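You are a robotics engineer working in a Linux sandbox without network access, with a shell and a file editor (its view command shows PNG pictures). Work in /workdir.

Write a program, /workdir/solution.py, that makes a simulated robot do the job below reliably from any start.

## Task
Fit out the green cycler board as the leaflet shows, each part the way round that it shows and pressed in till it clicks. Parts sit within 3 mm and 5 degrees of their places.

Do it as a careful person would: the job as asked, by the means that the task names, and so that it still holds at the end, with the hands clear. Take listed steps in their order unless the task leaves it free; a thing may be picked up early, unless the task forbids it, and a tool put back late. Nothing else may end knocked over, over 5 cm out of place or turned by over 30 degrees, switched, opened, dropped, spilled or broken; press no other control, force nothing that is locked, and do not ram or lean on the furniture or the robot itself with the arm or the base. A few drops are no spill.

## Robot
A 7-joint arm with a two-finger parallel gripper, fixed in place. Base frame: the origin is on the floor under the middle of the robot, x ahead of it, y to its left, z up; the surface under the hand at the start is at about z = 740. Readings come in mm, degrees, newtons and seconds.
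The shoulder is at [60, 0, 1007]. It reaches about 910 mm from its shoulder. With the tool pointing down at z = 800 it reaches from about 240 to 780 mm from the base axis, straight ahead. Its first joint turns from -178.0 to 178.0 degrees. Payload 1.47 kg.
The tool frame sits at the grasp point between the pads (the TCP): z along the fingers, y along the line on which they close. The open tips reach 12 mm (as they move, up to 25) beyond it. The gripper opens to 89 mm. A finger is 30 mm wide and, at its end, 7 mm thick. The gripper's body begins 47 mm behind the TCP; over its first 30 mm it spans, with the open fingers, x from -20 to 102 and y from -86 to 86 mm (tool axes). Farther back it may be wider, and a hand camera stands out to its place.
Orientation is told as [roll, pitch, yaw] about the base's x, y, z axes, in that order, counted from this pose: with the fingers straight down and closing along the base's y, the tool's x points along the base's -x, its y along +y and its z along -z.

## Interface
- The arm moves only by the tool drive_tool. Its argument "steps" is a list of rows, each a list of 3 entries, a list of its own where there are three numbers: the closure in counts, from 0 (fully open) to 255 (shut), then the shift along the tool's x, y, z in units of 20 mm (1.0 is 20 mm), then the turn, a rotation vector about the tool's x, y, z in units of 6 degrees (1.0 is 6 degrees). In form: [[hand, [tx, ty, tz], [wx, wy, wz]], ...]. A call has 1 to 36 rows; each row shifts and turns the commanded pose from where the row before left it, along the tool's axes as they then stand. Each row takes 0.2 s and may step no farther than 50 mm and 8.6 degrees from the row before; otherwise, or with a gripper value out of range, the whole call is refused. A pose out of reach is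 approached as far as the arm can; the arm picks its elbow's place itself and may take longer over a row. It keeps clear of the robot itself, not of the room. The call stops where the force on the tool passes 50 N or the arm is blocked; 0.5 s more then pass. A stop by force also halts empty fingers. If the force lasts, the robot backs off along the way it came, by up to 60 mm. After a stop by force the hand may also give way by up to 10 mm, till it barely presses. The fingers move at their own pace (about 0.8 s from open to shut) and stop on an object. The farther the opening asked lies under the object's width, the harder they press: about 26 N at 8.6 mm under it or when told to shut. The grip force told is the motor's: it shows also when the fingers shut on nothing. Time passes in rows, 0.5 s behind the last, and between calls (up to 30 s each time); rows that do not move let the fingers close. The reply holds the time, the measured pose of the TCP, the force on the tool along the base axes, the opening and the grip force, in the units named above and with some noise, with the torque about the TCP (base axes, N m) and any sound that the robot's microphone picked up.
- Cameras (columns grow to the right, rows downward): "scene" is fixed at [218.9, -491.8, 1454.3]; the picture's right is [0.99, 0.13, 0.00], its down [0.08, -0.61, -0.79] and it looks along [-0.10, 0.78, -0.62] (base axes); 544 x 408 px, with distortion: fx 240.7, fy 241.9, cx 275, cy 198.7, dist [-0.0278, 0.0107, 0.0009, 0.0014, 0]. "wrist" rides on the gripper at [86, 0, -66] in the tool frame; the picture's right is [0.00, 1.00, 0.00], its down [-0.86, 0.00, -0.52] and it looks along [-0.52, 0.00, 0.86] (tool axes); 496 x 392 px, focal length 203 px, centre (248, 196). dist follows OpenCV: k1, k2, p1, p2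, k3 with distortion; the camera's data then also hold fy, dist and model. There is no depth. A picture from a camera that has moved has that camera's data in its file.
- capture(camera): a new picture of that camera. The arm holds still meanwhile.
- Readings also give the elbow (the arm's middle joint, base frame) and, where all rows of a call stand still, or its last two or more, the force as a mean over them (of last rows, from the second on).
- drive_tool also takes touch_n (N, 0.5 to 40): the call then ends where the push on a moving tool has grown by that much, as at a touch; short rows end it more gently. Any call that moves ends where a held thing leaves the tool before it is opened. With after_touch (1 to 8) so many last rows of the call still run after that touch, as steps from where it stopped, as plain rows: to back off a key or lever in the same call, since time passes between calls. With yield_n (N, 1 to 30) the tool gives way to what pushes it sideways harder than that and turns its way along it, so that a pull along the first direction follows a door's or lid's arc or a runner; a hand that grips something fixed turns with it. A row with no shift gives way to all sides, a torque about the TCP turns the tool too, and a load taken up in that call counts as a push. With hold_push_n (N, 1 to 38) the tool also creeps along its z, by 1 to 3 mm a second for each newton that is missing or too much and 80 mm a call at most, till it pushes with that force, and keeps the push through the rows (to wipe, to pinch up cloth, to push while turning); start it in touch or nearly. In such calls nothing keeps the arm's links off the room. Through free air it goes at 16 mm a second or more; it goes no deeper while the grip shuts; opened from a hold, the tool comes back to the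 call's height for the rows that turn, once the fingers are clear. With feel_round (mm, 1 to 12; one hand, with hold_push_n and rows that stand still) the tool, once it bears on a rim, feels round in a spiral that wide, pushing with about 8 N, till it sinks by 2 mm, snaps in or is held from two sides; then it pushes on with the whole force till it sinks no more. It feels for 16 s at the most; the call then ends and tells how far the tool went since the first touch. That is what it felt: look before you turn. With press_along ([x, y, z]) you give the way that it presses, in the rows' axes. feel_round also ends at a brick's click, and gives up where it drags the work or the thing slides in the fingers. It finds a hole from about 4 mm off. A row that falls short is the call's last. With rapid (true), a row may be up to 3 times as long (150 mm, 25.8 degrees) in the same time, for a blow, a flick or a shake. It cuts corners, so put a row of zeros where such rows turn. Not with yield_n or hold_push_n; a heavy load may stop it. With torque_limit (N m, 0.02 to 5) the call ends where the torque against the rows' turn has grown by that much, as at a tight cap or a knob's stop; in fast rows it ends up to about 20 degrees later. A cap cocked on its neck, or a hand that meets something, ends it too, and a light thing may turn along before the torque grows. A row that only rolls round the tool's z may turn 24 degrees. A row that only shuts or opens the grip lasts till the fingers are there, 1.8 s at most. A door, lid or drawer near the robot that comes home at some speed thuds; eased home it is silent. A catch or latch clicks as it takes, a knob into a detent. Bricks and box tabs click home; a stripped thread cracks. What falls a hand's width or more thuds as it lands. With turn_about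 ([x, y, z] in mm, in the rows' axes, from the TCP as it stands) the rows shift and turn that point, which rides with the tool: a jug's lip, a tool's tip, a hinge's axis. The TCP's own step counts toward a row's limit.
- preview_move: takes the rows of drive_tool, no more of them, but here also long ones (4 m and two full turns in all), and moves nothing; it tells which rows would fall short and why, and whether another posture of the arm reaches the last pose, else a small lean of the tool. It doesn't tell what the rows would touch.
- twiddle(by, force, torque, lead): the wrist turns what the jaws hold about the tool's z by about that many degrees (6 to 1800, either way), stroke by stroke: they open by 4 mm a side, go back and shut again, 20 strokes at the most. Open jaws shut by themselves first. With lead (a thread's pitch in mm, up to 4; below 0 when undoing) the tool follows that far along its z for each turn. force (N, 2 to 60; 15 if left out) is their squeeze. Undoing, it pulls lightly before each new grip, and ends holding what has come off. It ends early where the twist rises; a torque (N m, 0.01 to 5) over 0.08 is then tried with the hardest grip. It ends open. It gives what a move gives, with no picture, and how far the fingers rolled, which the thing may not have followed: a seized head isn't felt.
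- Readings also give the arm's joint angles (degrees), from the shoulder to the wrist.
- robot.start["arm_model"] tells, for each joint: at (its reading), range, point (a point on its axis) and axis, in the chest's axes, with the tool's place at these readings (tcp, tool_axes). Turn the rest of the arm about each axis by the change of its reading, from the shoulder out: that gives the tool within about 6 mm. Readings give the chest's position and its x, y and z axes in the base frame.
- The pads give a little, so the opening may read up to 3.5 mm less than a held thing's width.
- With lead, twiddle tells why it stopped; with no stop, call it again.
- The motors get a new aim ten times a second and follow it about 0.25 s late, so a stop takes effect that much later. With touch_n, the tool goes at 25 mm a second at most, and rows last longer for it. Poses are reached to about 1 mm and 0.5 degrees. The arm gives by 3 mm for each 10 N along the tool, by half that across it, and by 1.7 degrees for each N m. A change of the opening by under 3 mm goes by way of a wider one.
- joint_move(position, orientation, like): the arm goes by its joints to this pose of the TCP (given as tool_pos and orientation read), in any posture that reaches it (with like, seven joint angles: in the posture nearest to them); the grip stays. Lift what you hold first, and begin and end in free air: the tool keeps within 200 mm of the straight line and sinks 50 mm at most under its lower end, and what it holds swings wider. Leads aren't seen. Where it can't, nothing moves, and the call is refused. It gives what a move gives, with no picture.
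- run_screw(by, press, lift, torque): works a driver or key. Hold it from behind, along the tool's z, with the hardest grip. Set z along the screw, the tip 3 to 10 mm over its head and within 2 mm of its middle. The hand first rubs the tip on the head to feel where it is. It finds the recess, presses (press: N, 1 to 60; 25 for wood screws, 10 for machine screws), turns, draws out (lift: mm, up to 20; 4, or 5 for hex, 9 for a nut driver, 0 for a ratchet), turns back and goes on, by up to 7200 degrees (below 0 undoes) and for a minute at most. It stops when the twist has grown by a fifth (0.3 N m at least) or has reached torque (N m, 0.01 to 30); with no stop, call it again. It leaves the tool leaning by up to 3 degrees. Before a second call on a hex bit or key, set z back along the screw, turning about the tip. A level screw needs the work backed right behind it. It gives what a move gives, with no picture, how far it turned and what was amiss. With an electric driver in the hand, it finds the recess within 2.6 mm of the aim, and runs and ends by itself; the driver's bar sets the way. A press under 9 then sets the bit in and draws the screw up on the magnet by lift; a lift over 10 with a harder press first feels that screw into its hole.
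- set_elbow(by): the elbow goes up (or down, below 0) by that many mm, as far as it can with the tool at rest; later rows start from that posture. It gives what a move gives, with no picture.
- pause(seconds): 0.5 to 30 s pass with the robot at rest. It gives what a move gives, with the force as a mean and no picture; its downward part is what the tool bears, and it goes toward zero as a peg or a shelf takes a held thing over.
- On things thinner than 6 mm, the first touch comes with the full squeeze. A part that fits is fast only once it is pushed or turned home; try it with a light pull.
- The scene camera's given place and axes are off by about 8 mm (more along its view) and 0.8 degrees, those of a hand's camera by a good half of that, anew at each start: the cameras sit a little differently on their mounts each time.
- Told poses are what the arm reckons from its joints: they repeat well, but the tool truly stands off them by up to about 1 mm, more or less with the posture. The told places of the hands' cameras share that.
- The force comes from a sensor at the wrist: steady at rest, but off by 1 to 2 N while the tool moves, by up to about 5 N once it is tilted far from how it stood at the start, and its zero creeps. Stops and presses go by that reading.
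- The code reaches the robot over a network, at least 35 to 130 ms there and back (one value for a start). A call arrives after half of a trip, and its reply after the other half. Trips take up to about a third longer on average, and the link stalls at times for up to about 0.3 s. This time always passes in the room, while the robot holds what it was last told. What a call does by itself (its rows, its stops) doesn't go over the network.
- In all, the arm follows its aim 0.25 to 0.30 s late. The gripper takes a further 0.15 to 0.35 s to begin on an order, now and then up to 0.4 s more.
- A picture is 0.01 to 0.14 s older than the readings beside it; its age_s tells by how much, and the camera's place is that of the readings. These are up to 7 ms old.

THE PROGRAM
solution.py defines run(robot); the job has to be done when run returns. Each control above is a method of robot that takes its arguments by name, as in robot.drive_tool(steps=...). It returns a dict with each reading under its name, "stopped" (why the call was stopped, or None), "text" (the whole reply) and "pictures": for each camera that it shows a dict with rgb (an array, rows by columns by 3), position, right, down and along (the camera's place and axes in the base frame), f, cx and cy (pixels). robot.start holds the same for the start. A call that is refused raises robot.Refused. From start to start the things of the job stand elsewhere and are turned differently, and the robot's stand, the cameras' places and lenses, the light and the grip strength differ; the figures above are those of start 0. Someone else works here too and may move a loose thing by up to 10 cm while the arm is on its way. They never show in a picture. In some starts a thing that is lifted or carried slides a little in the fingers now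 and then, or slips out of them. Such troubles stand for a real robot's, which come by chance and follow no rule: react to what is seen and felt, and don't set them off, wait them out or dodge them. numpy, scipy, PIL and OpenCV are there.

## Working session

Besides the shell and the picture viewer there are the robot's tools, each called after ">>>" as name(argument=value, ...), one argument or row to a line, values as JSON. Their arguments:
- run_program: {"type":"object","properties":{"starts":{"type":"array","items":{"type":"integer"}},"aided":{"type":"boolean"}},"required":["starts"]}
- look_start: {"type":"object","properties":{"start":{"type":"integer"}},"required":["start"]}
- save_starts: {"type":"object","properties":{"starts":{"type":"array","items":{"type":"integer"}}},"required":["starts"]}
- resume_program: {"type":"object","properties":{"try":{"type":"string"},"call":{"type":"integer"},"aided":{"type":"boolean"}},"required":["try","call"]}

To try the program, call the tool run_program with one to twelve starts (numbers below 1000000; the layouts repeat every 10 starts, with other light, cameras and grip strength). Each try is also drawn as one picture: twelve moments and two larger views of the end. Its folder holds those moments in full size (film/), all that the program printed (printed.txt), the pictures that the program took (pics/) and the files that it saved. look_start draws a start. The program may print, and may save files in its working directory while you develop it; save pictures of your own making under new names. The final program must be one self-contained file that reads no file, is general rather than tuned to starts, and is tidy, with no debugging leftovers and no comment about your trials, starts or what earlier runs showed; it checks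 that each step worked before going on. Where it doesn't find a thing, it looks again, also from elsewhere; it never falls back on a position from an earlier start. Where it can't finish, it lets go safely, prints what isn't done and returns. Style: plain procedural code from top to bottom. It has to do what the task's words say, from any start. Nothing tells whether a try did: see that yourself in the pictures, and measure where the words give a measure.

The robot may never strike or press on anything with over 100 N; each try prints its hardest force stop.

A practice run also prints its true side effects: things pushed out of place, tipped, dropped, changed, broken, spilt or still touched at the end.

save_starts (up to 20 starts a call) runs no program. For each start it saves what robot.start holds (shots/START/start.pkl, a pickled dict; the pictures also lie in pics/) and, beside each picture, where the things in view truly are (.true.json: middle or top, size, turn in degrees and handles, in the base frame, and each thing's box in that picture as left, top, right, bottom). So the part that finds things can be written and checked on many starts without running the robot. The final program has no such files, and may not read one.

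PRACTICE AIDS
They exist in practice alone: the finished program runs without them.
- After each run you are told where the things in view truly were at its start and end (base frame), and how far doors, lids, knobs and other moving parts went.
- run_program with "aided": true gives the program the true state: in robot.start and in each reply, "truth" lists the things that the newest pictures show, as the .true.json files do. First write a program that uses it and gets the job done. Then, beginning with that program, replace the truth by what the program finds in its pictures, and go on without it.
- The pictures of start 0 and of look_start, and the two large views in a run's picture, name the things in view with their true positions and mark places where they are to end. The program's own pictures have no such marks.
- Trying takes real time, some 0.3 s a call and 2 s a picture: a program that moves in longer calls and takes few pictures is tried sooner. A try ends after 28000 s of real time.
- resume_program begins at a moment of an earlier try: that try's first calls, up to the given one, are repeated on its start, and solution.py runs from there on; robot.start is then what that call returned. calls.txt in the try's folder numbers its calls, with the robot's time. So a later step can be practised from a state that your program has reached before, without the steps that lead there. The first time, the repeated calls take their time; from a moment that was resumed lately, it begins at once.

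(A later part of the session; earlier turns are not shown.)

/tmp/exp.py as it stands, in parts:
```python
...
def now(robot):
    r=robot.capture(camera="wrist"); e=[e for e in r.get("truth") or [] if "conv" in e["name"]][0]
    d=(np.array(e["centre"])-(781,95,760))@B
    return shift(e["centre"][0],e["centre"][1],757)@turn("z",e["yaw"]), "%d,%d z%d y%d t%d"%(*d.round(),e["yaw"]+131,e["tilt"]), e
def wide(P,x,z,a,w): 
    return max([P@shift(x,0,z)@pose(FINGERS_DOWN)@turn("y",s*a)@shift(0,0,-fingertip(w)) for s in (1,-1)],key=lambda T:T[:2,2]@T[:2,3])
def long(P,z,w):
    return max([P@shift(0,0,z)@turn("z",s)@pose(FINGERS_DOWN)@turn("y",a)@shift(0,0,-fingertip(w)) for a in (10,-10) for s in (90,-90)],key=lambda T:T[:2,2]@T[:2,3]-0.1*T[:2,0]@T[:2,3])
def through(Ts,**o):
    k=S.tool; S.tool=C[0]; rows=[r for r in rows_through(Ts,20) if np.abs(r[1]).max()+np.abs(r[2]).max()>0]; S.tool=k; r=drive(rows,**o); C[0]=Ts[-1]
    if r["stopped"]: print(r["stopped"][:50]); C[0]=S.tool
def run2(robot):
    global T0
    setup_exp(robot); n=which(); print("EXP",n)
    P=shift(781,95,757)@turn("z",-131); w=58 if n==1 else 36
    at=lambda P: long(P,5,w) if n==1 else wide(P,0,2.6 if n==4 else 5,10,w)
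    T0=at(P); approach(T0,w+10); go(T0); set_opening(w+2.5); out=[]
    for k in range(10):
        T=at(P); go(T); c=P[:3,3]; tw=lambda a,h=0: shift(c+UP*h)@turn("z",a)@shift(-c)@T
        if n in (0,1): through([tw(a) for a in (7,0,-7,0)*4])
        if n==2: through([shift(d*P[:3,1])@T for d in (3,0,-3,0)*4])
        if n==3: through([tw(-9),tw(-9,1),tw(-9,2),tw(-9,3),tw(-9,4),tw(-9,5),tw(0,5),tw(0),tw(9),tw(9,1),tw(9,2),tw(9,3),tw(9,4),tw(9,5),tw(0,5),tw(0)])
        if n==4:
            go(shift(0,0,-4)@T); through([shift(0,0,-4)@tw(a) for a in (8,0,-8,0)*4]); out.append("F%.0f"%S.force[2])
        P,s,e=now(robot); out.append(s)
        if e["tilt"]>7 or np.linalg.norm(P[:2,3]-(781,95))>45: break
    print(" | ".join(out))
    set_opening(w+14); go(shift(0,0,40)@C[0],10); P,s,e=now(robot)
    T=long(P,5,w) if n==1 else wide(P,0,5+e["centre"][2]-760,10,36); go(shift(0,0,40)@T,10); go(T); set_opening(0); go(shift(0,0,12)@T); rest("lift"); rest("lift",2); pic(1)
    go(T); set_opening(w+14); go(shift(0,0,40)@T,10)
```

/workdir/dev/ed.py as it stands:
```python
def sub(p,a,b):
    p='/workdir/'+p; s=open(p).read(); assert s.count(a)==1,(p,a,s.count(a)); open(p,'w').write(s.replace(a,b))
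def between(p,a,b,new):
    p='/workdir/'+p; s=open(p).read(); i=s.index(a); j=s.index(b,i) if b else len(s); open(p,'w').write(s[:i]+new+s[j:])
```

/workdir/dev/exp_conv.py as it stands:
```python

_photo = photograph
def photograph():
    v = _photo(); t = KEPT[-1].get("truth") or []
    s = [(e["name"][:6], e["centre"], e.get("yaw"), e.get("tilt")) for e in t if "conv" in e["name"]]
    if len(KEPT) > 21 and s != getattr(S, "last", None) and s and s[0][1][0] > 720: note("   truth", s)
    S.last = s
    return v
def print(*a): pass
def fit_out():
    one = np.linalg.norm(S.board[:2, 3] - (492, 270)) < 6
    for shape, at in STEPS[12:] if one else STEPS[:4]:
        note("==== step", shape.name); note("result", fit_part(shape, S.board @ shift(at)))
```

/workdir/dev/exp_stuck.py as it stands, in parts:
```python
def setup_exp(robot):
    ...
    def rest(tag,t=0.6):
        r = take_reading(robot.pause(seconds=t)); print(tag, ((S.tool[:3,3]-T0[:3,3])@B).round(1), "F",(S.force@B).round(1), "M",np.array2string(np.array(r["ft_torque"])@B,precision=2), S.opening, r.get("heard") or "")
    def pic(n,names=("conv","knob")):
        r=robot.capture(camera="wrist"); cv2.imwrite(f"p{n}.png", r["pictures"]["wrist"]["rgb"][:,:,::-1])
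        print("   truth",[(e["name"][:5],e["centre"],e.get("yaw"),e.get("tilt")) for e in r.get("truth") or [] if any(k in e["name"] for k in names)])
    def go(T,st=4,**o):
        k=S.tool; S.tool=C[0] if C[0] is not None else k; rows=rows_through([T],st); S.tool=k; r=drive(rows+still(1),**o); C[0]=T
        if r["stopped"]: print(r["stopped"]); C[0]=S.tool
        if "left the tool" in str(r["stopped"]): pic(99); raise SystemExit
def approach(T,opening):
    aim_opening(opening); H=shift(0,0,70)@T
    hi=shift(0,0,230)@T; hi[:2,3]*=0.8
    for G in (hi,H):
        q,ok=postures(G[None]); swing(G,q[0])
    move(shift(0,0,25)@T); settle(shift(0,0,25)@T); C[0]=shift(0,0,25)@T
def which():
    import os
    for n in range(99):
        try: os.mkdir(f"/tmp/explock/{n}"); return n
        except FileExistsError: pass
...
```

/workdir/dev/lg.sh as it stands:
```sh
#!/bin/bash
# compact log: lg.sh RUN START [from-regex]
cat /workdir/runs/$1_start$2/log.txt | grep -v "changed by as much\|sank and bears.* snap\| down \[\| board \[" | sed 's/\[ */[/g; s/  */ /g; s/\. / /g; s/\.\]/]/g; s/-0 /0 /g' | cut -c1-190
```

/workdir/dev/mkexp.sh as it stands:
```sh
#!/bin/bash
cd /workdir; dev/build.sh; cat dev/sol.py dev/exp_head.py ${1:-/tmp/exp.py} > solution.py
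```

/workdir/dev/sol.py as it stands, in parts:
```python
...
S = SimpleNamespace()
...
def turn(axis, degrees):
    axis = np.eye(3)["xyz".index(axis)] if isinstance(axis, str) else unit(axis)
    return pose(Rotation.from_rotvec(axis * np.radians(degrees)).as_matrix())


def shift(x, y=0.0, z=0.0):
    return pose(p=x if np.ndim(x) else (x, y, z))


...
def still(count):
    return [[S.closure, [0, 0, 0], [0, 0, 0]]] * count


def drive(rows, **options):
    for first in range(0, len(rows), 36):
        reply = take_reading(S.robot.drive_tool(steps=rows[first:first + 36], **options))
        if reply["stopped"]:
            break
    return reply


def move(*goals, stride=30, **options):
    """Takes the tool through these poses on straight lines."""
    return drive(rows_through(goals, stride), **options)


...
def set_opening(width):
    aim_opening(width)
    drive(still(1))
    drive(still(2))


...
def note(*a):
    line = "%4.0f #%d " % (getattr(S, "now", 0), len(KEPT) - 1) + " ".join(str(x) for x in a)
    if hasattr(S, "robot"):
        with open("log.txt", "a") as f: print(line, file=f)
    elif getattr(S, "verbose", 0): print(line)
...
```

>>> run_program(
  starts=[1,11,21,31,5],
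  aided=true,
)

```text
start 1: the program crashed; ended at 122 s after 80 calls; force stops 0; side effects: none; picture: runs/040_start1/film.png
truly, at the start (base frame, mm): blue relay middle [334.0, 633.0, 758.0], turned 33.0 degrees; red fuse middle [397.0, 209.0, 744.0], turned -90.0 degrees; terminal block middle [775.0, 19.0, 753.0], turned -172.0 degrees; grey relay middle [145.0, 472.0, 758.0], turned -175.0 degrees; yellow fuse middle [377.0, 254.0, 748.0], turned -26.0 degrees; terminal block middle [369.0, 157.0, 753.0], turned -145.0 degrees; grey relay middle [325.0, 197.0, 758.0], turned 172.0 degrees; blue fuse middle [377.0, 395.0, 748.0], turned -168.0 degrees; terminal block middle [431.0, 139.0, 753.0], turned -72.0 degrees; blue relay middle [279.0, 271.0, 758.0], turned 164.0 degrees; green fuse middle [384.0, 544.0, 744.0], turned -112.0 degrees; terminal block middle [493.0, 94.0, 753.0], turned -147.0 degrees; converter module middle [781.0, 95.0, 760.0], turned -131.0 degrees; display module middle [508.0, 16.0, 750.0], turned -59.0 degrees; red knob middle [698.0, -6.0, 765.0], turned -10.0 degrees; white knob middle [665.0, -25.0, 765.0], turned -27.0 degrees
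truly, at the end (base frame, mm): blue relay middle [334.0, 633.0, 758.0], turned 33.0 degrees; red fuse middle [397.0, 209.0, 744.0], turned -90.0 degrees; terminal block middle [775.0, 19.0, 753.0], turned -172.0 degrees; grey relay middle [145.0, 472.0, 758.0], turned -175.0 degrees; yellow fuse middle [377.0, 254.0, 748.0], turned -26.0 degrees; terminal block middle [369.0, 157.0, 753.0], turned -145.0 degrees; grey relay middle [325.0, 197.0, 758.0], turned 172.0 degrees; blue fuse middle [377.0, 395.0, 748.0], turned -168.0 degrees; terminal block middle [431.0, 139.0, 753.0], turned -72.0 degrees; blue relay middle [279.0, 271.0, 758.0], turned 164.0 degrees; green fuse middle [384.0, 544.0, 744.0], turned -112.0 degrees; terminal block middle [493.0, 94.0, 753.0], turned -147.0 degrees; converter module middle [781.0, 95.0, 760.0], turned -131.0 degrees; display module middle [508.0, 16.0, 750.0], turned -59.0 degrees; red knob middle [698.0, -6.0, 765.0], turned -10.0 degrees; white knob middle [665.0, -25.0, 765.0], turned -27.0 degrees
Traceback (most recent call last):
  File "solution.py", line 2136, in run
    try: _run(robot)
         ~~~~^^^^^^^
  File "solution.py", line 2078, in run
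    if not take_bearings(robot.start):
           ~~~~~~~~~~~~~^^^^^^^^^^^^^
  File "solution.py", line 2054, in take_bearings
    note("stock", len(S.loose), len(S.rests), show6(np.eye(4), S.mount))  #DEV
    ~~~~^^^^^^^^^^^^^^^^^^^^^^^^^^^^^^^^^^^^^^^^^^^^^^^^^^^^^^^^^^^^^^^^
  File "solution.py", line 2102, in note
    with open("log.txt", "a") as f: print(line, file=f)
                                    ~~~~~^^^^^^^^^^^^^^
TypeError: print() got an unexpected keyword argument 'file'

During handling of the above exception, another exception occurred:

Traceback (most recent call last):
  File "solution.py", line 2140, in run
    import traceback; note(traceback.format_exc()); finish(); raise
                      ~~~~^^^^^^^^^^^^^^^^^^^^^^^^
  File "solution.py", line 2102, in note
    with open("log.txt", "a") as f: print(line, file=f)
                                    ~~~~~^^^^^^^^^^^^^^
TypeError: print() got an unexpected keyword argument 'file'

start 11: the program crashed; ended at 125 s after 79 calls; force stops 0; side effects: none; picture: runs/040_start11/film.png
truly, at the start (base frame, mm): blue relay middle [334.0, 633.0, 758.0], turned 33.0 degrees; red fuse middle [397.0, 209.0, 744.0], turned -90.0 degrees; terminal block middle [775.0, 19.0, 753.0], turned -172.0 degrees; grey relay middle [145.0, 472.0, 758.0], turned -175.0 degrees; yellow fuse middle [377.0, 254.0, 748.0], turned -26.0 degrees; terminal block middle [369.0, 157.0, 753.0], turned -145.0 degrees; grey relay middle [325.0, 197.0, 758.0], turned 172.0 degrees; blue fuse middle [377.0, 395.0, 748.0], turned -168.0 degrees; terminal block middle [431.0, 139.0, 753.0], turned -72.0 degrees; blue relay middle [279.0, 271.0, 758.0], turned 164.0 degrees; green fuse middle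 [384.0, 544.0, 744.0], turned -112.0 degrees; terminal block middle [493.0, 94.0, 753.0], turned -147.0 degrees; converter module middle [781.0, 95.0, 760.0], turned -131.0 degrees; display module middle [508.0, 16.0, 750.0], turned -59.0 degrees; red knob middle [698.0, -6.0, 765.0], turned -10.0 degrees; white knob middle [665.0, -25.0, 765.0], turned -27.0 degrees
truly, at the end (base frame, mm): blue relay middle [334.0, 633.0, 758.0], turned 33.0 degrees; red fuse middle [397.0, 209.0, 744.0], turned -90.0 degrees; terminal block middle [775.0, 19.0, 753.0], turned -172.0 degrees; grey relay middle [145.0, 472.0, 758.0], turned -175.0 degrees; yellow fuse middle [377.0, 254.0, 748.0], turned -26.0 degrees; terminal block middle [369.0, 157.0, 753.0], turned -145.0 degrees; grey relay middle [325.0, 197.0, 758.0], turned 172.0 degrees; blue fuse middle [377.0, 395.0, 748.0], turned -168.0 degrees; terminal block middle [431.0, 139.0, 753.0], turned -72.0 degrees; blue relay middle [279.0, 271.0, 758.0], turned 164.0 degrees; green fuse middle [384.0, 544.0, 744.0], turned -112.0 degrees; terminal block middle [493.0, 94.0, 753.0], turned -147.0 degrees; converter module middle [781.0, 95.0, 760.0], turned -131.0 degrees; display module middle [508.0, 16.0, 750.0], turned -59.0 degrees; red knob middle [698.0, -6.0, 765.0], turned -10.0 degrees; white knob middle [665.0, -25.0, 765.0], turned -27.0 degrees
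Traceback (most recent call last):
  File "solution.py", line 2136, in run
    try: _run(robot)
         ~~~~^^^^^^^
  File "solution.py", line 2078, in run
    if not take_bearings(robot.start):
           ~~~~~~~~~~~~~^^^^^^^^^^^^^
  File "solution.py", line 2054, in take_bearings
    note("stock", len(S.loose), len(S.rests), show6(np.eye(4), S.mount))  #DEV
    ~~~~^^^^^^^^^^^^^^^^^^^^^^^^^^^^^^^^^^^^^^^^^^^^^^^^^^^^^^^^^^^^^^^^
  File "solution.py", line 2102, in note
    with open("log.txt", "a") as f: print(line, file=f)
                                    ~~~~~^^^^^^^^^^^^^^
TypeError: print() got an unexpected keyword argument 'file'

During handling of the above exception, another exception occurred:

Traceback (most recent call last):
  File "solution.py", line 2140, in run
    import traceback; note(traceback.format_exc()); finish(); raise
                      ~~~~^^^^^^^^^^^^^^^^^^^^^^^^
  File "solution.py", line 2102, in note
    with open("log.txt", "a") as f: print(line, file=f)
                                    ~~~~~^^^^^^^^^^^^^^
TypeError: print() got an unexpected keyword argument 'file'

start 21: the program crashed; ended at 128 s after 79 calls; force stops 0; side effects: none; picture: runs/040_start21/film.png
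truly, at the start (base frame, mm): blue relay middle [334.0, 633.0, 758.0], turned 33.0 degrees; red fuse middle [397.0, 209.0, 744.0], turned -90.0 degrees; terminal block middle [775.0, 19.0, 753.0], turned -172.0 degrees; grey relay middle [145.0, 472.0, 758.0], turned -175.0 degrees; yellow fuse middle [377.0, 254.0, 748.0], turned -26.0 degrees; terminal block middle [369.0, 157.0, 753.0], turned -145.0 degrees; grey relay middle [325.0, 197.0, 758.0], turned 172.0 degrees; blue fuse middle [377.0, 395.0, 748.0], turned -168.0 degrees; terminal block middle [431.0, 139.0, 753.0], turned -72.0 degrees; blue relay middle [279.0, 271.0, 758.0], turned 164.0 degrees; green fuse middle [384.0, 544.0, 744.0], turned -112.0 degrees; terminal block middle [493.0, 94.0, 753.0], turned -147.0 degrees; converter module middle [781.0, 95.0, 760.0], turned -131.0 degrees; display module middle [508.0, 16.0, 750.0], turned -59.0 degrees; red knob middle [698.0, -6.0, 765.0], turned -10.0 degrees; white knob middle [665.0, -25.0, 765.0], turned -27.0 degrees
truly, at the end (base frame, mm): blue relay middle [334.0, 633.0, 758.0], turned 33.0 degrees; red fuse middle [397.0, 209.0, 744.0], turned -90.0 degrees; terminal block middle [775.0, 19.0, 753.0], turned -172.0 degrees; grey relay middle [145.0, 472.0, 758.0], turned -175.0 degrees; yellow fuse middle [377.0, 254.0, 748.0], turned -26.0 degrees; terminal block middle [369.0, 157.0, 753.0], turned -145.0 degrees; grey relay middle [325.0, 197.0, 758.0], turned 172.0 degrees; blue fuse middle [377.0, 395.0, 748.0], turned -168.0 degrees; terminal block middle [431.0, 139.0, 753.0], turned -72.0 degrees; blue relay middle [279.0, 271.0, 758.0], turned 164.0 degrees; terminal block middle [493.0, 94.0, 753.0], turned -147.0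 degrees; converter module middle [781.0, 95.0, 760.0], turned -131.0 degrees; display module middle [508.0, 16.0, 750.0], turned -59.0 degrees; red knob middle [698.0, -6.0, 765.0], turned -10.0 degrees; white knob middle [665.0, -25.0, 765.0], turned -27.0 degrees; heat sink middle [809.0, 202.0, 751.0], turned 104.0 degrees
Traceback (most recent call last):
  File "solution.py", line 2136, in run
    try: _run(robot)
         ~~~~^^^^^^^
  File "solution.py", line 2078, in run
    if not take_bearings(robot.start):
           ~~~~~~~~~~~~~^^^^^^^^^^^^^
  File "solution.py", line 2054, in take_bearings
    note("stock", len(S.loose), len(S.rests), show6(np.eye(4), S.mount))  #DEV
    ~~~~^^^^^^^^^^^^^^^^^^^^^^^^^^^^^^^^^^^^^^^^^^^^^^^^^^^^^^^^^^^^^^^^
  File "solution.py", line 2102, in note
    with open("log.txt", "a") as f: print(line, file=f)
                                    ~~~~~^^^^^^^^^^^^^^
TypeError: print() got an unexpected keyword argument 'file'

During handling of the above exception, another exception occurred:

Traceback (most recent call last):
  File "solution.py", line 2140, in run
    import traceback; note(traceback.format_exc()); finish(); raise
                      ~~~~^^^^^^^^^^^^^^^^^^^^^^^^
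  File "solution.py", line 2102, in note
    with open("log.txt", "a") as f: print(line, file=f)
                                    ~~~~~^^^^^^^^^^^^^^
TypeError: print() got an unexpected keyword argument 'file'

start 31: the program crashed; ended at 125 s after 80 calls; force stops 0; side effects: none; picture: runs/040_start31/film.png
truly, at the start (base frame, mm): blue relay middle [334.0, 633.0, 758.0], turned 33.0 degrees; red fuse middle [397.0, 209.0, 744.0], turned -90.0 degrees; terminal block middle [775.0, 19.0, 753.0], turned -172.0 degrees; grey relay middle [145.0, 472.0, 758.0], turned -175.0 degrees; yellow fuse middle [377.0, 254.0, 748.0], turned -26.0 degrees; terminal block middle [369.0, 157.0, 753.0], turned -145.0 degrees; grey relay middle [325.0, 197.0, 758.0], turned 172.0 degrees; blue fuse middle [377.0, 395.0, 748.0], turned -168.0 degrees; terminal block middle [431.0, 139.0, 753.0], turned -72.0 degrees; blue relay middle [279.0, 271.0, 758.0], turned 164.0 degrees; green fuse middle [384.0, 544.0, 744.0], turned -112.0 degrees; terminal block middle [493.0, 94.0, 753.0], turned -147.0 degrees; converter module middle [781.0, 95.0, 760.0], turned -131.0 degrees; display module middle [508.0, 16.0, 750.0], turned -59.0 degrees; red knob middle [698.0, -6.0, 765.0], turned -10.0 degrees; white knob middle [665.0, -25.0, 765.0], turned -27.0 degrees
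truly, at the end (base frame, mm): blue relay middle [334.0, 633.0, 758.0], turned 33.0 degrees; red fuse middle [397.0, 209.0, 744.0], turned -90.0 degrees; terminal block middle [775.0, 19.0, 753.0], turned -172.0 degrees; grey relay middle [145.0, 472.0, 758.0], turned -175.0 degrees; yellow fuse middle [377.0, 254.0, 748.0], turned -26.0 degrees; terminal block middle [369.0, 157.0, 753.0], turned -145.0 degrees; grey relay middle [325.0, 197.0, 758.0], turned 172.0 degrees; blue fuse middle [377.0, 395.0, 748.0], turned -168.0 degrees; terminal block middle [431.0, 139.0, 753.0], turned -72.0 degrees; blue relay middle [279.0, 271.0, 758.0], turned 164.0 degrees; terminal block middle [493.0, 94.0, 753.0], turned -147.0 degrees; converter module middle [781.0, 95.0, 760.0], turned -131.0 degrees; display module middle [508.0, 16.0, 750.0], turned -59.0 degrees; red knob middle [698.0, -6.0, 765.0], turned -10.0 degrees; white knob middle [665.0, -25.0, 765.0], turned -27.0 degrees; heat sink middle [809.0, 202.0, 751.0], turned 104.0 degrees
Traceback (most recent call last):
  File "solution.py", line 2136, in run
    try: _run(robot)
         ~~~~^^^^^^^
  File "solution.py", line 2078, in run
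    if not take_bearings(robot.start):
           ~~~~~~~~~~~~~^^^^^^^^^^^^^
  File "solution.py", line 2054, in take_bearings
    note("stock", len(S.loose), len(S.rests), show6(np.eye(4), S.mount))  #DEV
    ~~~~^^^^^^^^^^^^^^^^^^^^^^^^^^^^^^^^^^^^^^^^^^^^^^^^^^^^^^^^^^^^^^^^
  File "solution.py", line 2102, in note
    with open("log.txt", "a") as f: print(line, file=f)
                                    ~~~~~^^^^^^^^^^^^^^
TypeError: print() got an unexpected keyword argument 'file'

During handling of the above exception, another exception occurred:

Traceback (most recent call last):
  File "solution.py", line 2140, in run
    import traceback; note(traceback.format_exc()); finish(); raise
                      ~~~~^^^^^^^^^^^^^^^^^^^^^^^^
  File "solution.py", line 2102, in note
    with open("log.txt", "a") as f: print(line, file=f)
                                    ~~~~~^^^^^^^^^^^^^^
TypeError: print() got an unexpected keyword argument 'file'

start 5: the program crashed; ended at 126 s after 85 calls; force stops 0; side effects: none; picture: runs/040_start5/film.png
truly, at the start (base frame, mm): blue relay middle [328.0, 582.0, 758.0], turned 107.0 degrees; red fuse middle [439.0, 599.0, 744.0], turned 153.0 degrees; terminal block middle [482.0, 106.0, 751.0], turned -133.0 degrees; grey relay middle [332.0, 246.0, 758.0], turned 126.0 degrees; yellow fuse middle [442.0, 518.0, 744.0], turned 81.0 degrees; terminal block middle [843.0, 6.0, 753.0], turned 29.0 degrees; grey relay middle [172.0, 414.0, 758.0], turned -1.0 degrees; blue fuse middle [180.0, 346.0, 744.0], turned -37.0 degrees; terminal block middle [758.0, -77.0, 753.0], turned -114.0 degrees; blue relay middle [319.0, 452.0, 766.0], turned 135.0 degrees; green fuse middle [507.0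, 624.0, 744.0], turned 151.0 degrees; terminal block middle [644.0, -101.0, 753.0], turned 86.0 degrees; converter module middle [643.0, 91.0, 753.0], turned -139.0 degrees; display module middle [550.0, 58.0, 750.0], turned 132.0 degrees; red knob middle [694.0, 148.0, 748.0], turned 129.0 degrees; white knob middle [528.0, 7.0, 748.0], turned -159.0 degrees
truly, at the end (base frame, mm): blue relay middle [328.0, 582.0, 758.0], turned 107.0 degrees; red fuse middle [439.0, 599.0, 744.0], turned 153.0 degrees; terminal block middle [482.0, 106.0, 751.0], turned -133.0 degrees; yellow fuse middle [442.0, 518.0, 744.0], turned 81.0 degrees; terminal block middle [843.0, 6.0, 753.0], turned 29.0 degrees; grey relay middle [172.0, 414.0, 758.0], turned -1.0 degrees; blue fuse middle [180.0, 346.0, 744.0], turned -37.0 degrees; terminal block middle [758.0, -77.0, 753.0], turned -114.0 degrees; blue relay middle [319.0, 452.0, 766.0], turned 135.0 degrees; green fuse middle [507.0, 624.0, 744.0], turned 151.0 degrees; terminal block middle [644.0, -101.0, 753.0], turned 86.0 degrees; converter module middle [643.0, 91.0, 753.0], turned -139.0 degrees; display module middle [550.0, 58.0, 750.0], turned 132.0 degrees; red knob middle [694.0, 148.0, 748.0], turned 129.0 degrees; white knob middle [528.0, 7.0, 748.0], turned -159.0 degrees; heat sink middle [852.0, 143.0, 751.0], turned 11.0 degrees
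Traceback (most recent call last):
  File "solution.py", line 2136, in run
    try: _run(robot)
         ~~~~^^^^^^^
  File "solution.py", line 2078, in run
    if not take_bearings(robot.start):
           ~~~~~~~~~~~~~^^^^^^^^^^^^^
  File "solution.py", line 2054, in take_bearings
    note("stock", len(S.loose), len(S.rests), show6(np.eye(4), S.mount))  #DEV
    ~~~~^^^^^^^^^^^^^^^^^^^^^^^^^^^^^^^^^^^^^^^^^^^^^^^^^^^^^^^^^^^^^^^^
  File "solution.py", line 2102, in note
    with open("log.txt", "a") as f: print(line, file=f)
                                    ~~~~~^^^^^^^^^^^^^^
TypeError: print() got an unexpected keyword argument 'file'

During handling of the above exception, another exception occurred:

Traceback (most recent call last):
  File "solution.py", line 2140, in run
    import traceback; note(traceback.format_exc()); finish(); raise
                      ~~~~^^^^^^^^^^^^^^^^^^^^^^^^
  File "solution.py", line 2102, in note
    with open("log.txt", "a") as f: print(line, file=f)
                                    ~~~~~^^^^^^^^^^^^^^
TypeError: print() got an unexpected keyword argument 'file'
```

```bash
cd /workdir; python - <<'E'
import sys; sys.path.insert(0,'dev')
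from ed import *
sub('dev/exp_conv.py','def print(*a): pass','_print = print\ndef print(*a, file=None):\n    if file: _print(*a, file=file)')
E
cat dev/sol.py dev/exp_conv.py > solution.py; cd /tmp && python -c "
import sys; sys.path.insert(0,'/workdir'); import solution as s; s.S.robot=1; s.note('x'); print(open('log.txt').read()); import os; os.remove('log.txt')"
```

```text
   0 #-1 x
```

>>> run_program(
  starts=[1,11,21,31,5],
  aided=true,
)

```text
start 1: the program ran to its end; ended at 619 s after 396 calls; force stops 0; side effects: none; picture: runs/041_start1/film.png
truly, at the start (base frame, mm): blue relay middle [334.0, 633.0, 758.0], turned 33.0 degrees; red fuse middle [397.0, 209.0, 744.0], turned -90.0 degrees; terminal block middle [775.0, 19.0, 753.0], turned -172.0 degrees; grey relay middle [145.0, 472.0, 758.0], turned -175.0 degrees; yellow fuse middle [377.0, 254.0, 748.0], turned -26.0 degrees; terminal block middle [369.0, 157.0, 753.0], turned -145.0 degrees; grey relay middle [325.0, 197.0, 758.0], turned 172.0 degrees; blue fuse middle [377.0, 395.0, 748.0], turned -168.0 degrees; terminal block middle [431.0, 139.0, 753.0], turned -72.0 degrees; blue relay middle [279.0, 271.0, 758.0], turned 164.0 degrees; green fuse middle [384.0, 544.0, 744.0], turned -112.0 degrees; terminal block middle [493.0, 94.0, 753.0], turned -147.0 degrees; converter module middle [781.0, 95.0, 760.0], turned -131.0 degrees; display module middle [508.0, 16.0, 750.0], turned -59.0 degrees; red knob middle [698.0, -6.0, 765.0], turned -10.0 degrees; white knob middle [665.0, -25.0, 765.0], turned -27.0 degrees
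truly, at the end (base frame, mm): blue relay middle [334.0, 633.0, 758.0], turned 33.0 degrees; red fuse middle [397.0, 209.0, 744.0], turned -90.0 degrees; terminal block middle [775.0, 19.0, 753.0], turned -171.0 degrees; grey relay middle [145.0, 472.0, 758.0], turned -175.0 degrees; yellow fuse middle [377.0, 254.0, 748.0], turned -26.0 degrees; terminal block middle [369.0, 157.0, 753.0], turned -145.0 degrees; grey relay middle [325.0, 197.0, 758.0], turned 172.0 degrees; blue fuse middle [377.0, 395.0, 748.0], turned -168.0 degrees; terminal block middle [431.0, 139.0, 753.0], turned -72.0 degrees; blue relay middle [279.0, 271.0, 758.0], turned 164.0 degrees; green fuse middle [384.0, 544.0, 744.0], turned -112.0 degrees; terminal block middle [493.0, 94.0, 753.0], turned -147.0 degrees; converter module middle [600.0, 230.0, 768.0], turned -45.0 degrees; display module middle [563.0, 192.0, 768.0], turned -44.0 degrees; red knob middle [512.0, 177.0, 772.0], turned -92.0 degrees; white knob middle [547.0, 141.0, 772.0], turned 109.0 degrees

start 11: the program ran to its end; ended at 1959 s after 1294 calls; force stops 0; side effects: none; picture: runs/041_start11/film.png
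truly, at the start (base frame, mm): blue relay middle [334.0, 633.0, 758.0], turned 33.0 degrees; red fuse middle [397.0, 209.0, 744.0], turned -90.0 degrees; terminal block middle [775.0, 19.0, 753.0], turned -172.0 degrees; grey relay middle [145.0, 472.0, 758.0], turned -175.0 degrees; yellow fuse middle [377.0, 254.0, 748.0], turned -26.0 degrees; terminal block middle [369.0, 157.0, 753.0], turned -145.0 degrees; grey relay middle [325.0, 197.0, 758.0], turned 172.0 degrees; blue fuse middle [377.0, 395.0, 748.0], turned -168.0 degrees; terminal block middle [431.0, 139.0, 753.0], turned -72.0 degrees; blue relay middle [279.0, 271.0, 758.0], turned 164.0 degrees; green fuse middle [384.0, 544.0, 744.0], turned -112.0 degrees; terminal block middle [493.0, 94.0, 753.0], turned -147.0 degrees; converter module middle [781.0, 95.0, 760.0], turned -131.0 degrees; display module middle [508.0, 16.0, 750.0], turned -59.0 degrees; red knob middle [698.0, -6.0, 765.0], turned -10.0 degrees; white knob middle [665.0, -25.0, 765.0], turned -27.0 degrees
truly, at the end (base frame, mm): blue relay middle [334.0, 633.0, 758.0], turned 33.0 degrees; red fuse middle [397.0, 209.0, 744.0], turned -90.0 degrees; terminal block middle [780.0, 13.0, 753.0], turned -152.0 degrees; grey relay middle [145.0, 472.0, 758.0], turned -175.0 degrees; yellow fuse middle [377.0, 254.0, 748.0], turned -26.0 degrees; terminal block middle [369.0, 157.0, 753.0], turned -145.0 degrees; grey relay middle [325.0, 197.0, 758.0], turned 172.0 degrees; blue fuse middle [377.0, 395.0, 748.0], turned -168.0 degrees; terminal block middle [431.0, 139.0, 753.0], turned -72.0 degrees; blue relay middle [279.0, 271.0, 758.0], turned 164.0 degrees; green fuse middle [384.0, 544.0, 744.0], turned -112.0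 degrees; terminal block middle [493.0, 94.0, 753.0], turned -147.0 degrees; converter module middle [797.0, 105.0, 762.0], turned -140.0 degrees; display module middle [563.0, 192.0, 769.0], turned -45.0 degrees; red knob middle [512.0, 177.0, 772.0], turned -100.0 degrees; white knob middle [547.0, 141.0, 772.0], turned -27.0 degrees

start 21: the program ran to its end; ended at 741 s after 466 calls; force stops 0; side effects: none; picture: runs/041_start21/film.png
truly, at the start (base frame, mm): blue relay middle [334.0, 633.0, 758.0], turned 33.0 degrees; red fuse middle [397.0, 209.0, 744.0], turned -90.0 degrees; terminal block middle [775.0, 19.0, 753.0], turned -172.0 degrees; grey relay middle [145.0, 472.0, 758.0], turned -175.0 degrees; yellow fuse middle [377.0, 254.0, 748.0], turned -26.0 degrees; terminal block middle [369.0, 157.0, 753.0], turned -145.0 degrees; grey relay middle [325.0, 197.0, 758.0], turned 172.0 degrees; blue fuse middle [377.0, 395.0, 748.0], turned -168.0 degrees; terminal block middle [431.0, 139.0, 753.0], turned -72.0 degrees; blue relay middle [279.0, 271.0, 758.0], turned 164.0 degrees; green fuse middle [384.0, 544.0, 744.0], turned -112.0 degrees; terminal block middle [493.0, 94.0, 753.0], turned -147.0 degrees; converter module middle [781.0, 95.0, 760.0], turned -131.0 degrees; display module middle [508.0, 16.0, 750.0], turned -59.0 degrees; red knob middle [698.0, -6.0, 765.0], turned -10.0 degrees; white knob middle [665.0, -25.0, 765.0], turned -27.0 degrees
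truly, at the end (base frame, mm): blue relay middle [334.0, 633.0, 758.0], turned 33.0 degrees; red fuse middle [397.0, 209.0, 744.0], turned -90.0 degrees; terminal block middle [777.0, 16.0, 753.0], turned -165.0 degrees; grey relay middle [145.0, 472.0, 758.0], turned -175.0 degrees; yellow fuse middle [377.0, 254.0, 748.0], turned -26.0 degrees; terminal block middle [369.0, 157.0, 753.0], turned -145.0 degrees; grey relay middle [325.0, 197.0, 758.0], turned 172.0 degrees; blue fuse middle [377.0, 395.0, 748.0], turned -168.0 degrees; terminal block middle [431.0, 139.0, 753.0], turned -72.0 degrees; blue relay middle [279.0, 271.0, 758.0], turned 164.0 degrees; terminal block middle [493.0, 94.0, 753.0], turned -147.0 degrees; converter module middle [600.0, 230.0, 768.0], turned -45.0 degrees; display module middle [563.0, 192.0, 768.0], turned -45.0 degrees; red knob middle [512.0, 177.0, 772.0], turned -169.0 degrees; white knob middle [547.0, 141.0, 772.0], turned 75.0 degrees; heat sink middle [600.0, 230.0, 783.0], turned -45.0 degrees

start 31: the program ran to its end; ended at 2234 s after 1455 calls; force stops 0; side effects: none; picture: runs/041_start31/film.png
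truly, at the start (base frame, mm): blue relay middle [334.0, 633.0, 758.0], turned 33.0 degrees; red fuse middle [397.0, 209.0, 744.0], turned -90.0 degrees; terminal block middle [775.0, 19.0, 753.0], turned -172.0 degrees; grey relay middle [145.0, 472.0, 758.0], turned -175.0 degrees; yellow fuse middle [377.0, 254.0, 748.0], turned -26.0 degrees; terminal block middle [369.0, 157.0, 753.0], turned -145.0 degrees; grey relay middle [325.0, 197.0, 758.0], turned 172.0 degrees; blue fuse middle [377.0, 395.0, 748.0], turned -168.0 degrees; terminal block middle [431.0, 139.0, 753.0], turned -72.0 degrees; blue relay middle [279.0, 271.0, 758.0], turned 164.0 degrees; green fuse middle [384.0, 544.0, 744.0], turned -112.0 degrees; terminal block middle [493.0, 94.0, 753.0], turned -147.0 degrees; converter module middle [781.0, 95.0, 760.0], turned -131.0 degrees; display module middle [508.0, 16.0, 750.0], turned -59.0 degrees; red knob middle [698.0, -6.0, 765.0], turned -10.0 degrees; white knob middle [665.0, -25.0, 765.0], turned -27.0 degrees
truly, at the end (base frame, mm): blue relay middle [334.0, 633.0, 758.0], turned 33.0 degrees; red fuse middle [397.0, 209.0, 744.0], turned -90.0 degrees; terminal block middle [780.0, 10.0, 753.0], turned -142.0 degrees; grey relay middle [145.0, 472.0, 758.0], turned -175.0 degrees; yellow fuse middle [377.0, 254.0, 748.0], turned -26.0 degrees; terminal block middle [369.0, 157.0, 753.0], turned -145.0 degrees; grey relay middle [325.0, 197.0, 758.0], turned 172.0 degrees; blue fuse middle [377.0, 395.0, 748.0], turned -168.0 degrees; terminal block middle [431.0, 139.0, 753.0], turned -72.0 degrees; blue relay middle [279.0, 271.0, 758.0], turned 164.0 degrees; terminal block middle [493.0, 94.0, 753.0], turned -147.0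 degrees; converter module middle [794.0, 95.0, 762.0], turned -138.0 degrees; display module middle [563.0, 192.0, 768.0], turned -45.0 degrees; red knob middle [512.0, 177.0, 772.0], turned 60.0 degrees; white knob middle [547.0, 141.0, 772.0], turned -174.0 degrees; heat sink middle [293.0, 460.0, 768.0], turned -75.0 degrees

start 5: the program ran to its end; ended at 573 s after 280 calls; force stops 0; side effects: none; picture: runs/041_start5/film.png
truly, at the start (base frame, mm): blue relay middle [328.0, 582.0, 758.0], turned 107.0 degrees; red fuse middle [439.0, 599.0, 744.0], turned 153.0 degrees; terminal block middle [482.0, 106.0, 751.0], turned -133.0 degrees; grey relay middle [332.0, 246.0, 758.0], turned 126.0 degrees; yellow fuse middle [442.0, 518.0, 744.0], turned 81.0 degrees; terminal block middle [843.0, 6.0, 753.0], turned 29.0 degrees; grey relay middle [172.0, 414.0, 758.0], turned -1.0 degrees; blue fuse middle [180.0, 346.0, 744.0], turned -37.0 degrees; terminal block middle [758.0, -77.0, 753.0], turned -114.0 degrees; blue relay middle [319.0, 452.0, 766.0], turned 135.0 degrees; green fuse middle [507.0, 624.0, 744.0], turned 151.0 degrees; terminal block middle [644.0, -101.0, 753.0], turned 86.0 degrees; converter module middle [643.0, 91.0, 753.0], turned -139.0 degrees; display module middle [550.0, 58.0, 750.0], turned 132.0 degrees; red knob middle [694.0, 148.0, 748.0], turned 129.0 degrees; white knob middle [528.0, 7.0, 748.0], turned -159.0 degrees
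truly, at the end (base frame, mm): blue relay middle [472.0, 356.0, 776.0], turned -46.0 degrees; red fuse middle [439.0, 599.0, 744.0], turned 153.0 degrees; terminal block middle [482.0, 106.0, 751.0], turned -133.0 degrees; grey relay middle [507.0, 320.0, 776.0], turned -45.0 degrees; yellow fuse middle [442.0, 518.0, 744.0], turned 81.0 degrees; grey relay middle [542.0, 285.0, 776.0], turned -45.0 degrees; blue fuse middle [180.0, 346.0, 744.0], turned -37.0 degrees; terminal block middle [758.0, -77.0, 753.0], turned -114.0 degrees; blue relay middle [578.0, 250.0, 776.0], turned -45.0 degrees; green fuse middle [507.0, 624.0, 744.0], turned 151.0 degrees; terminal block middle [644.0, -101.0, 753.0], turned 86.0 degrees; converter module middle [643.0, 91.0, 753.0], turned -139.0 degrees; display module middle [550.0, 58.0, 750.0], turned 132.0 degrees; white knob middle [528.0, 7.0, 748.0], turned -159.0 degrees; cycler board leaflet middle [673.0, 380.0, 873.0], turned -45.0 degrees; module holder middle [709.0, 24.0, 752.0], turned -45.0 degrees
```

```bash
cd /workdir; for s in 1 21 11 31; do echo "## $s"; dev/lg.sh 041 $s | sed -n '1,/result/p' | grep "truth\|rattle\|hang\|lifted\|plan\|>\|result" | sed "s/truth \[('conver', //; s/\.0//g; s/plan converter//; s/carry.*//; s/stopped in row//" | awk '{ if ($3 ~ /^\[[0-9]+,$/) {t=$0; next} if (t) print t; t=""; print}' | cut -c1-95 | head -26; done
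```

```text
## 1
 123 #20  1.7 seat [328 79 17] t0 y-85 tilt 10 10 [46 46] 
 171 #21 >  11: the held thing left the tool None [-0.1 -0.2 0.1] 0
 180 #22 [783, 99, 760], -131, 0)]
 207 #25  1.7 seat [327 83 17] t0 y-86 tilt 10 10 [46 46] 
 226 #26 lifted [0 0 0] 24.5 [-1.2 -1.2 -1.8] 0.18
 236 #27 [787, 100, 760], -132, 0)]
 263 #30  1.9 seat [329 87 17] t0 y-87 tilt 10 10 [68 68] 
 280 #31 >  11: the held thing left the tool None [0.5 0.1 0.1] 14
 291 #32 [788, 95, 764], -134, 6)]
 308 #34  2 seat [333 85 21] t6 y-90 tilt 16 10 [68 68] 
 358 #37 result True
## 21
 167 #22  1.7 seat [328 79 17] t1 y-86 tilt 11 10 [46 46] 
 190 #23 >  11: the held thing left the tool None [-0.2 -1.1 0.1] 0
 199 #24 [784, 98, 760], -131, 0)]
 208 #25  1.7 seat [328 85 16] t0 y-86 tilt 10 10 [46 46] 
 245 #27 [789, 100, 760], -132, 0)]
 253 #28  1.9 seat [331 89 16] t0 y-87 tilt 10 10 [68 68] 
 274 #29 >  8: the held thing left the tool None [0 -0.9 -0.5] 14.8
 282 #30 [790, 95, 764], -133, 6)]
 301 #32  2 seat [335 87 21] t6 y-88 tilt 16 10 [68 68] 
 352 #35 result True
## 11
 122 #20  1.7 seat [328 79 17] t1 y-86 tilt 11 10 [46 46] 
 170 #21 lifted [0 0 0] 35.9 [0.6 -0.1 -2.9] 0.31
 171 #21 >  3: the held thing left the tool None [-0.2 0.5 -1.5] 0
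 171 #21 rattle
 211 #22 [783, 96, 760], -131, 0)]
 230 #24  1.7 seat [329 82 17] t0 y-86 tilt 10 10 [46 46] 
 245 #25 lifted [0 0 0] 35.1 [0.9 -0.6 -3.4] 0.19
 251 #25 hang [0 0.5 -0.9] 0
 261 #26 [788, 99, 760], -131, 0)]
 279 #28  1.9 seat [330 87 17] t0 y-86 tilt 10 10 [68 68] 
 298 #29 >  10: the held thing left the tool None [0.6 0.1 -0.4] 6.8
 307 #30 [787, 98, 760], -133, 0)]
 324 #32  1.9 seat [330 86 17] t1 y-88 tilt 10 10 [68 68] 
 348 #33 >  9: the held thing left the tool None [0.5 0.1 -0.4] 20.7
 359 #34 [790, 95, 760], -134, 0)]
 386 #37  3.7 seat [334 86 17] t1 y-88 tilt 31 30 [46 46] 
 406 #38 lifted [0 0 0] 35.9 [-1.6 -0.9 -0.4] 0.19
 409 #38 >  9: the held thing left the tool None [-0.1 0.5 -2.7] 0
 417 #39 [790, 99, 760], -136, 0)]
 450 #44  3.7 seat [331 89 17] t1 y-91 tilt 30 30 [46 46] 
 470 #45 lifted [0 0 0] 35.9 [1.3 -0.1 -2.7] 0.29
 471 #45 >  3: the held thing left the tool None [0 0.4 -2.5] 2.9
 471 #45 rattle
 510 #46 [790, 103, 760], -138, 0)]
 536 #49  4.2 seat [329 92 17] t0 y-93 tilt 10 10 [46 46] 
 553 #50 >  11: the held thing left the tool None [0.1 0.3 -1.3] 0
## 31
 125 #20  1.7 seat [329 78 17] t1 y-86 tilt 11 10 [46 46] 
 175 #21 >  11: the held thing left the tool None [0.4 -0.4 0.1] 0
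 184 #22 [785, 97, 760], -132, 0)]
 210 #25  1.7 seat [329 83 18] t0 y-87 tilt 10 10 [46 46] 
 232 #26 >  11: the held thing left the tool None [0.2 0.1 0.2] 0
 243 #27 [790, 101, 760], -131, 0)]
 269 #30  1.9 seat [330 89 17] t1 y-87 tilt 9 10 [68 68] 
 288 #31 >  9: the held thing left the tool None [-0.2 0.3 0 ] 0
 297 #32 [794, 96, 760], -133, 0)]
 321 #35  1.9 seat [337 89 17] t0 y-88 tilt 10 10 [68 68] 
 336 #36 >  8: the held thing left the tool None [-0.8 0.9 0.4] 27.5
 344 #37 [788, 96, 760], -134, 0)]
 384 #43  3.7 seat [333 84 17] t0 y-89 tilt 30 30 [46 46] 
 400 #44 lifted [0 0 0] 36 [4 2.1 -7 ] 0.25
 402 #44 rattle
 444 #45 [784, 91, 760], -135, 0)]
 470 #48  3.7 seat [333 77 18] t1 y-90 tilt 31 30 [46 46] 
 492 #49 lifted [0 0 0] 36 [-2.8 -1.9 -0.9] 0.27
 498 #49 hang [-0.2 0.4 0 ] 0
 508 #50 [787, 93, 760], -136, 0)]
 534 #53  4.2 seat [334 81 17] t0 y-91 tilt 10 10 [46 46] 
 553 #54 lifted [0 0 0] 36 [1.6 -0.3 -3.1] 0.24
 555 #54 rattle
 596 #55 [788, 95, 760], -137, 0)]
 621 #58  4.2 seat [333 84 17] t0 y-92 tilt 10 10 [46 46] 
 644 #59 >  11: the held thing left the tool None [0 1.2 -0.4] 0
```

```bash
cd /workdir; for s in 11 31; do echo "## $s"; dev/lg.sh 041 $s | sed -n '1,/result/p' | grep "truth\|rattle\|plan\|result" | sed "s/truth \[('conver', //; s/\.0//g; s/plan converter//; s/carry.*//; s/.*tilt/T/; s/^ *[0-9]* #[0-9]* //; s/[](),[]//g" | awk '{ if ($1 ~ /^[0-9]+$/) {t=$0; next} if (t) print t; t=""; print}' | paste -sd'|' | sed 's/  */ /g'; done; dev/lg.sh 041 5 | grep "rattle\|hang\|lifted\|result" | paste -sd'|' | cut -c1-700; dev/lg.sh 041 31 | grep -A12 "step heat" | cut -c1-110 | head -14
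```

```text
## 11
T 11 10 46 46 |rattle|783 96 760 -131 0|T 10 10 46 46 |788 99 760 -131 0|T 10 10 68 68 |787 98 760 -133 0|T 10 10 68 68 |790 95 760 -134 0|T 31 30 46 46 |790 99 760 -136 0|T 30 30 46 46 |rattle|790 103 760 -138 0|T 10 10 46 46 |793 106 760 -139 0|T 10 10 46 46 |798 111 760 -139 0|T 30 30 68 68 |802 105 760 -140 0|T 30 30 68 68 |result False
## 31
T 11 10 46 46 |785 97 760 -132 0|T 10 10 46 46 |790 101 760 -131 0|T 9 10 68 68 |794 96 760 -133 0|T 10 10 68 68 |788 96 760 -134 0|T 30 30 46 46 |rattle|784 91 760 -135 0|T 31 30 46 46 |787 93 760 -136 0|T 10 10 46 46 |rattle|788 95 760 -137 0|T 10 10 46 46 |793 99 760 -138 0|T 10 10 68 68 |796 97 760 -138 0|T 11 10 68 68 |result False
 196 #23 result True| 242 #26 result True| 284 #29 result True| 303 #30 lifted [0 0 -0] 26.9 [0.2 -0.2 -4.5] 0.16| 305 #30 rattle| 370 #33 lifted [0 0 -0] 26.9 [-0.1 0.6 -4.5] 0.06| 375 #33 hang [0.2 0.7 -3.8] 26.9| 431 #33 hang [0.4 0.4 -3.7] 26.9| 486 #33 hang [0.2 0.2 -3.4] 26.9| 542 #33 hang [0.1 0.6 -2.1] 26.9| 572 #35 result True
 753 #69 ==== step heat sink
 753 #69 plan heat sink 15.0 rest [273 174 6] t3 y-31 tilt 58.0 60.0 [75 66] carry 3.2 press 80.1
 765 #70 truth [('conver', [797.0, 92.0, 760.0], -139.0, 0)]
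 765 #70 track [0.2 -0.2 0.2 0.6] c1.34 e0.48
 765 #70 refit heat sink 5 [273 174 6] t4 y150 c1.23 e0.50 lead 0.36
 777 #70 shut 0.0 56.0 [-0.7 0.5 0.1]
 790 #71 refit heat sink 1 [271 190 14] t172 y-83 c0.41 e0.16 lead 0.00
 797 #72 refit heat sink 2 [267 204 6] t13 y129 c0.73 e0.41 lead 0.04
 801 #73 refit heat sink 3 [269 204 9] t23 y129 c0.77 e0.46 lead 0.07
 807 #74 refit heat sink 4 [269 204 9] t23 y-51 c0.94 e0.46 lead 0.30
 807 #74 plan heat sink 5.9 seat [269 204 9] t23 y-51 tilt 53.0 50.0 [44 44] carry 1.0 press 2.0
 817 #75 track [-0.9 0 -0.3 1 ] c1.32 e0.61
 829 #75 shut 18.5 34.0 [2.6 -0.2 7.1]
```

```bash
cd /workdir; python - <<'E'
s=open('/tmp/exp.py').read()
s=s[:s.index('def run2')]+'''def run2(robot):
    global T0
    setup_exp(robot); n=which(); print("EXP",n)
    P=shift(781,95,757)@turn("z",-131); lw=n in (3,4); w=58 if lw else 36; out=[]
    at=lambda P: long(P,3,w) if lw else wide(P,0,3,10,w)
    T0=wide(P,0,3,10,36); approach(T0,46)
    if n:
        for k in range(2):
            T=wide(P,0,3,10,36); go(shift(0,0,30)@T,10); go(T); set_opening(0); move(shift(0,0,16)@T,stride=4); drive(still(6)); set_opening(46); C[0]=S.tool
            go(shift(0,0,35)@T,10); P,s,e=now(robot); out.append("lift "+s)
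    set_opening(w+10); T=at(P); go(shift(0,0,35)@T,10); go(T); set_opening(w+2.5); c=P[:3,3]
    for k in range(12):
        tw=lambda a: shift(c)@turn("z",a)@shift(-c)@T
        if n in (2,4): through([tw(a) for a in (7,0,-7,0)*6])
        else: drive([[S.closure, [0, side, 0], [0, 0, 0]] for side in (0.15, -0.15, -0.15, 0.15) * 6])
        P,s,e=now(robot); out.append(s)
    print(" | ".join(out))
    set_opening(w+14); go(shift(0,0,40)@C[0],10); P,s,e=now(robot)
    T=long(P,5,w) if lw else wide(P,0,5+e["centre"][2]-760,10,36); go(shift(0,0,40)@T,10); go(T); set_opening(0); go(shift(0,0,12)@T); rest("lift",2); pic(1)
    go(T); set_opening(w+14); go(shift(0,0,40)@T,10)
'''
open('/tmp/exp.py','w').write(s)
E
cp /tmp/exp.py dev/exp_rattle.py; rm -rf /tmp/explock; mkdir /tmp/explock; cat dev/sol.py dev/exp_stuck.py /tmp/exp.py > solution.py; python -c "import ast;ast.parse(open('solution.py').read())"
```

```text
(no output)
```

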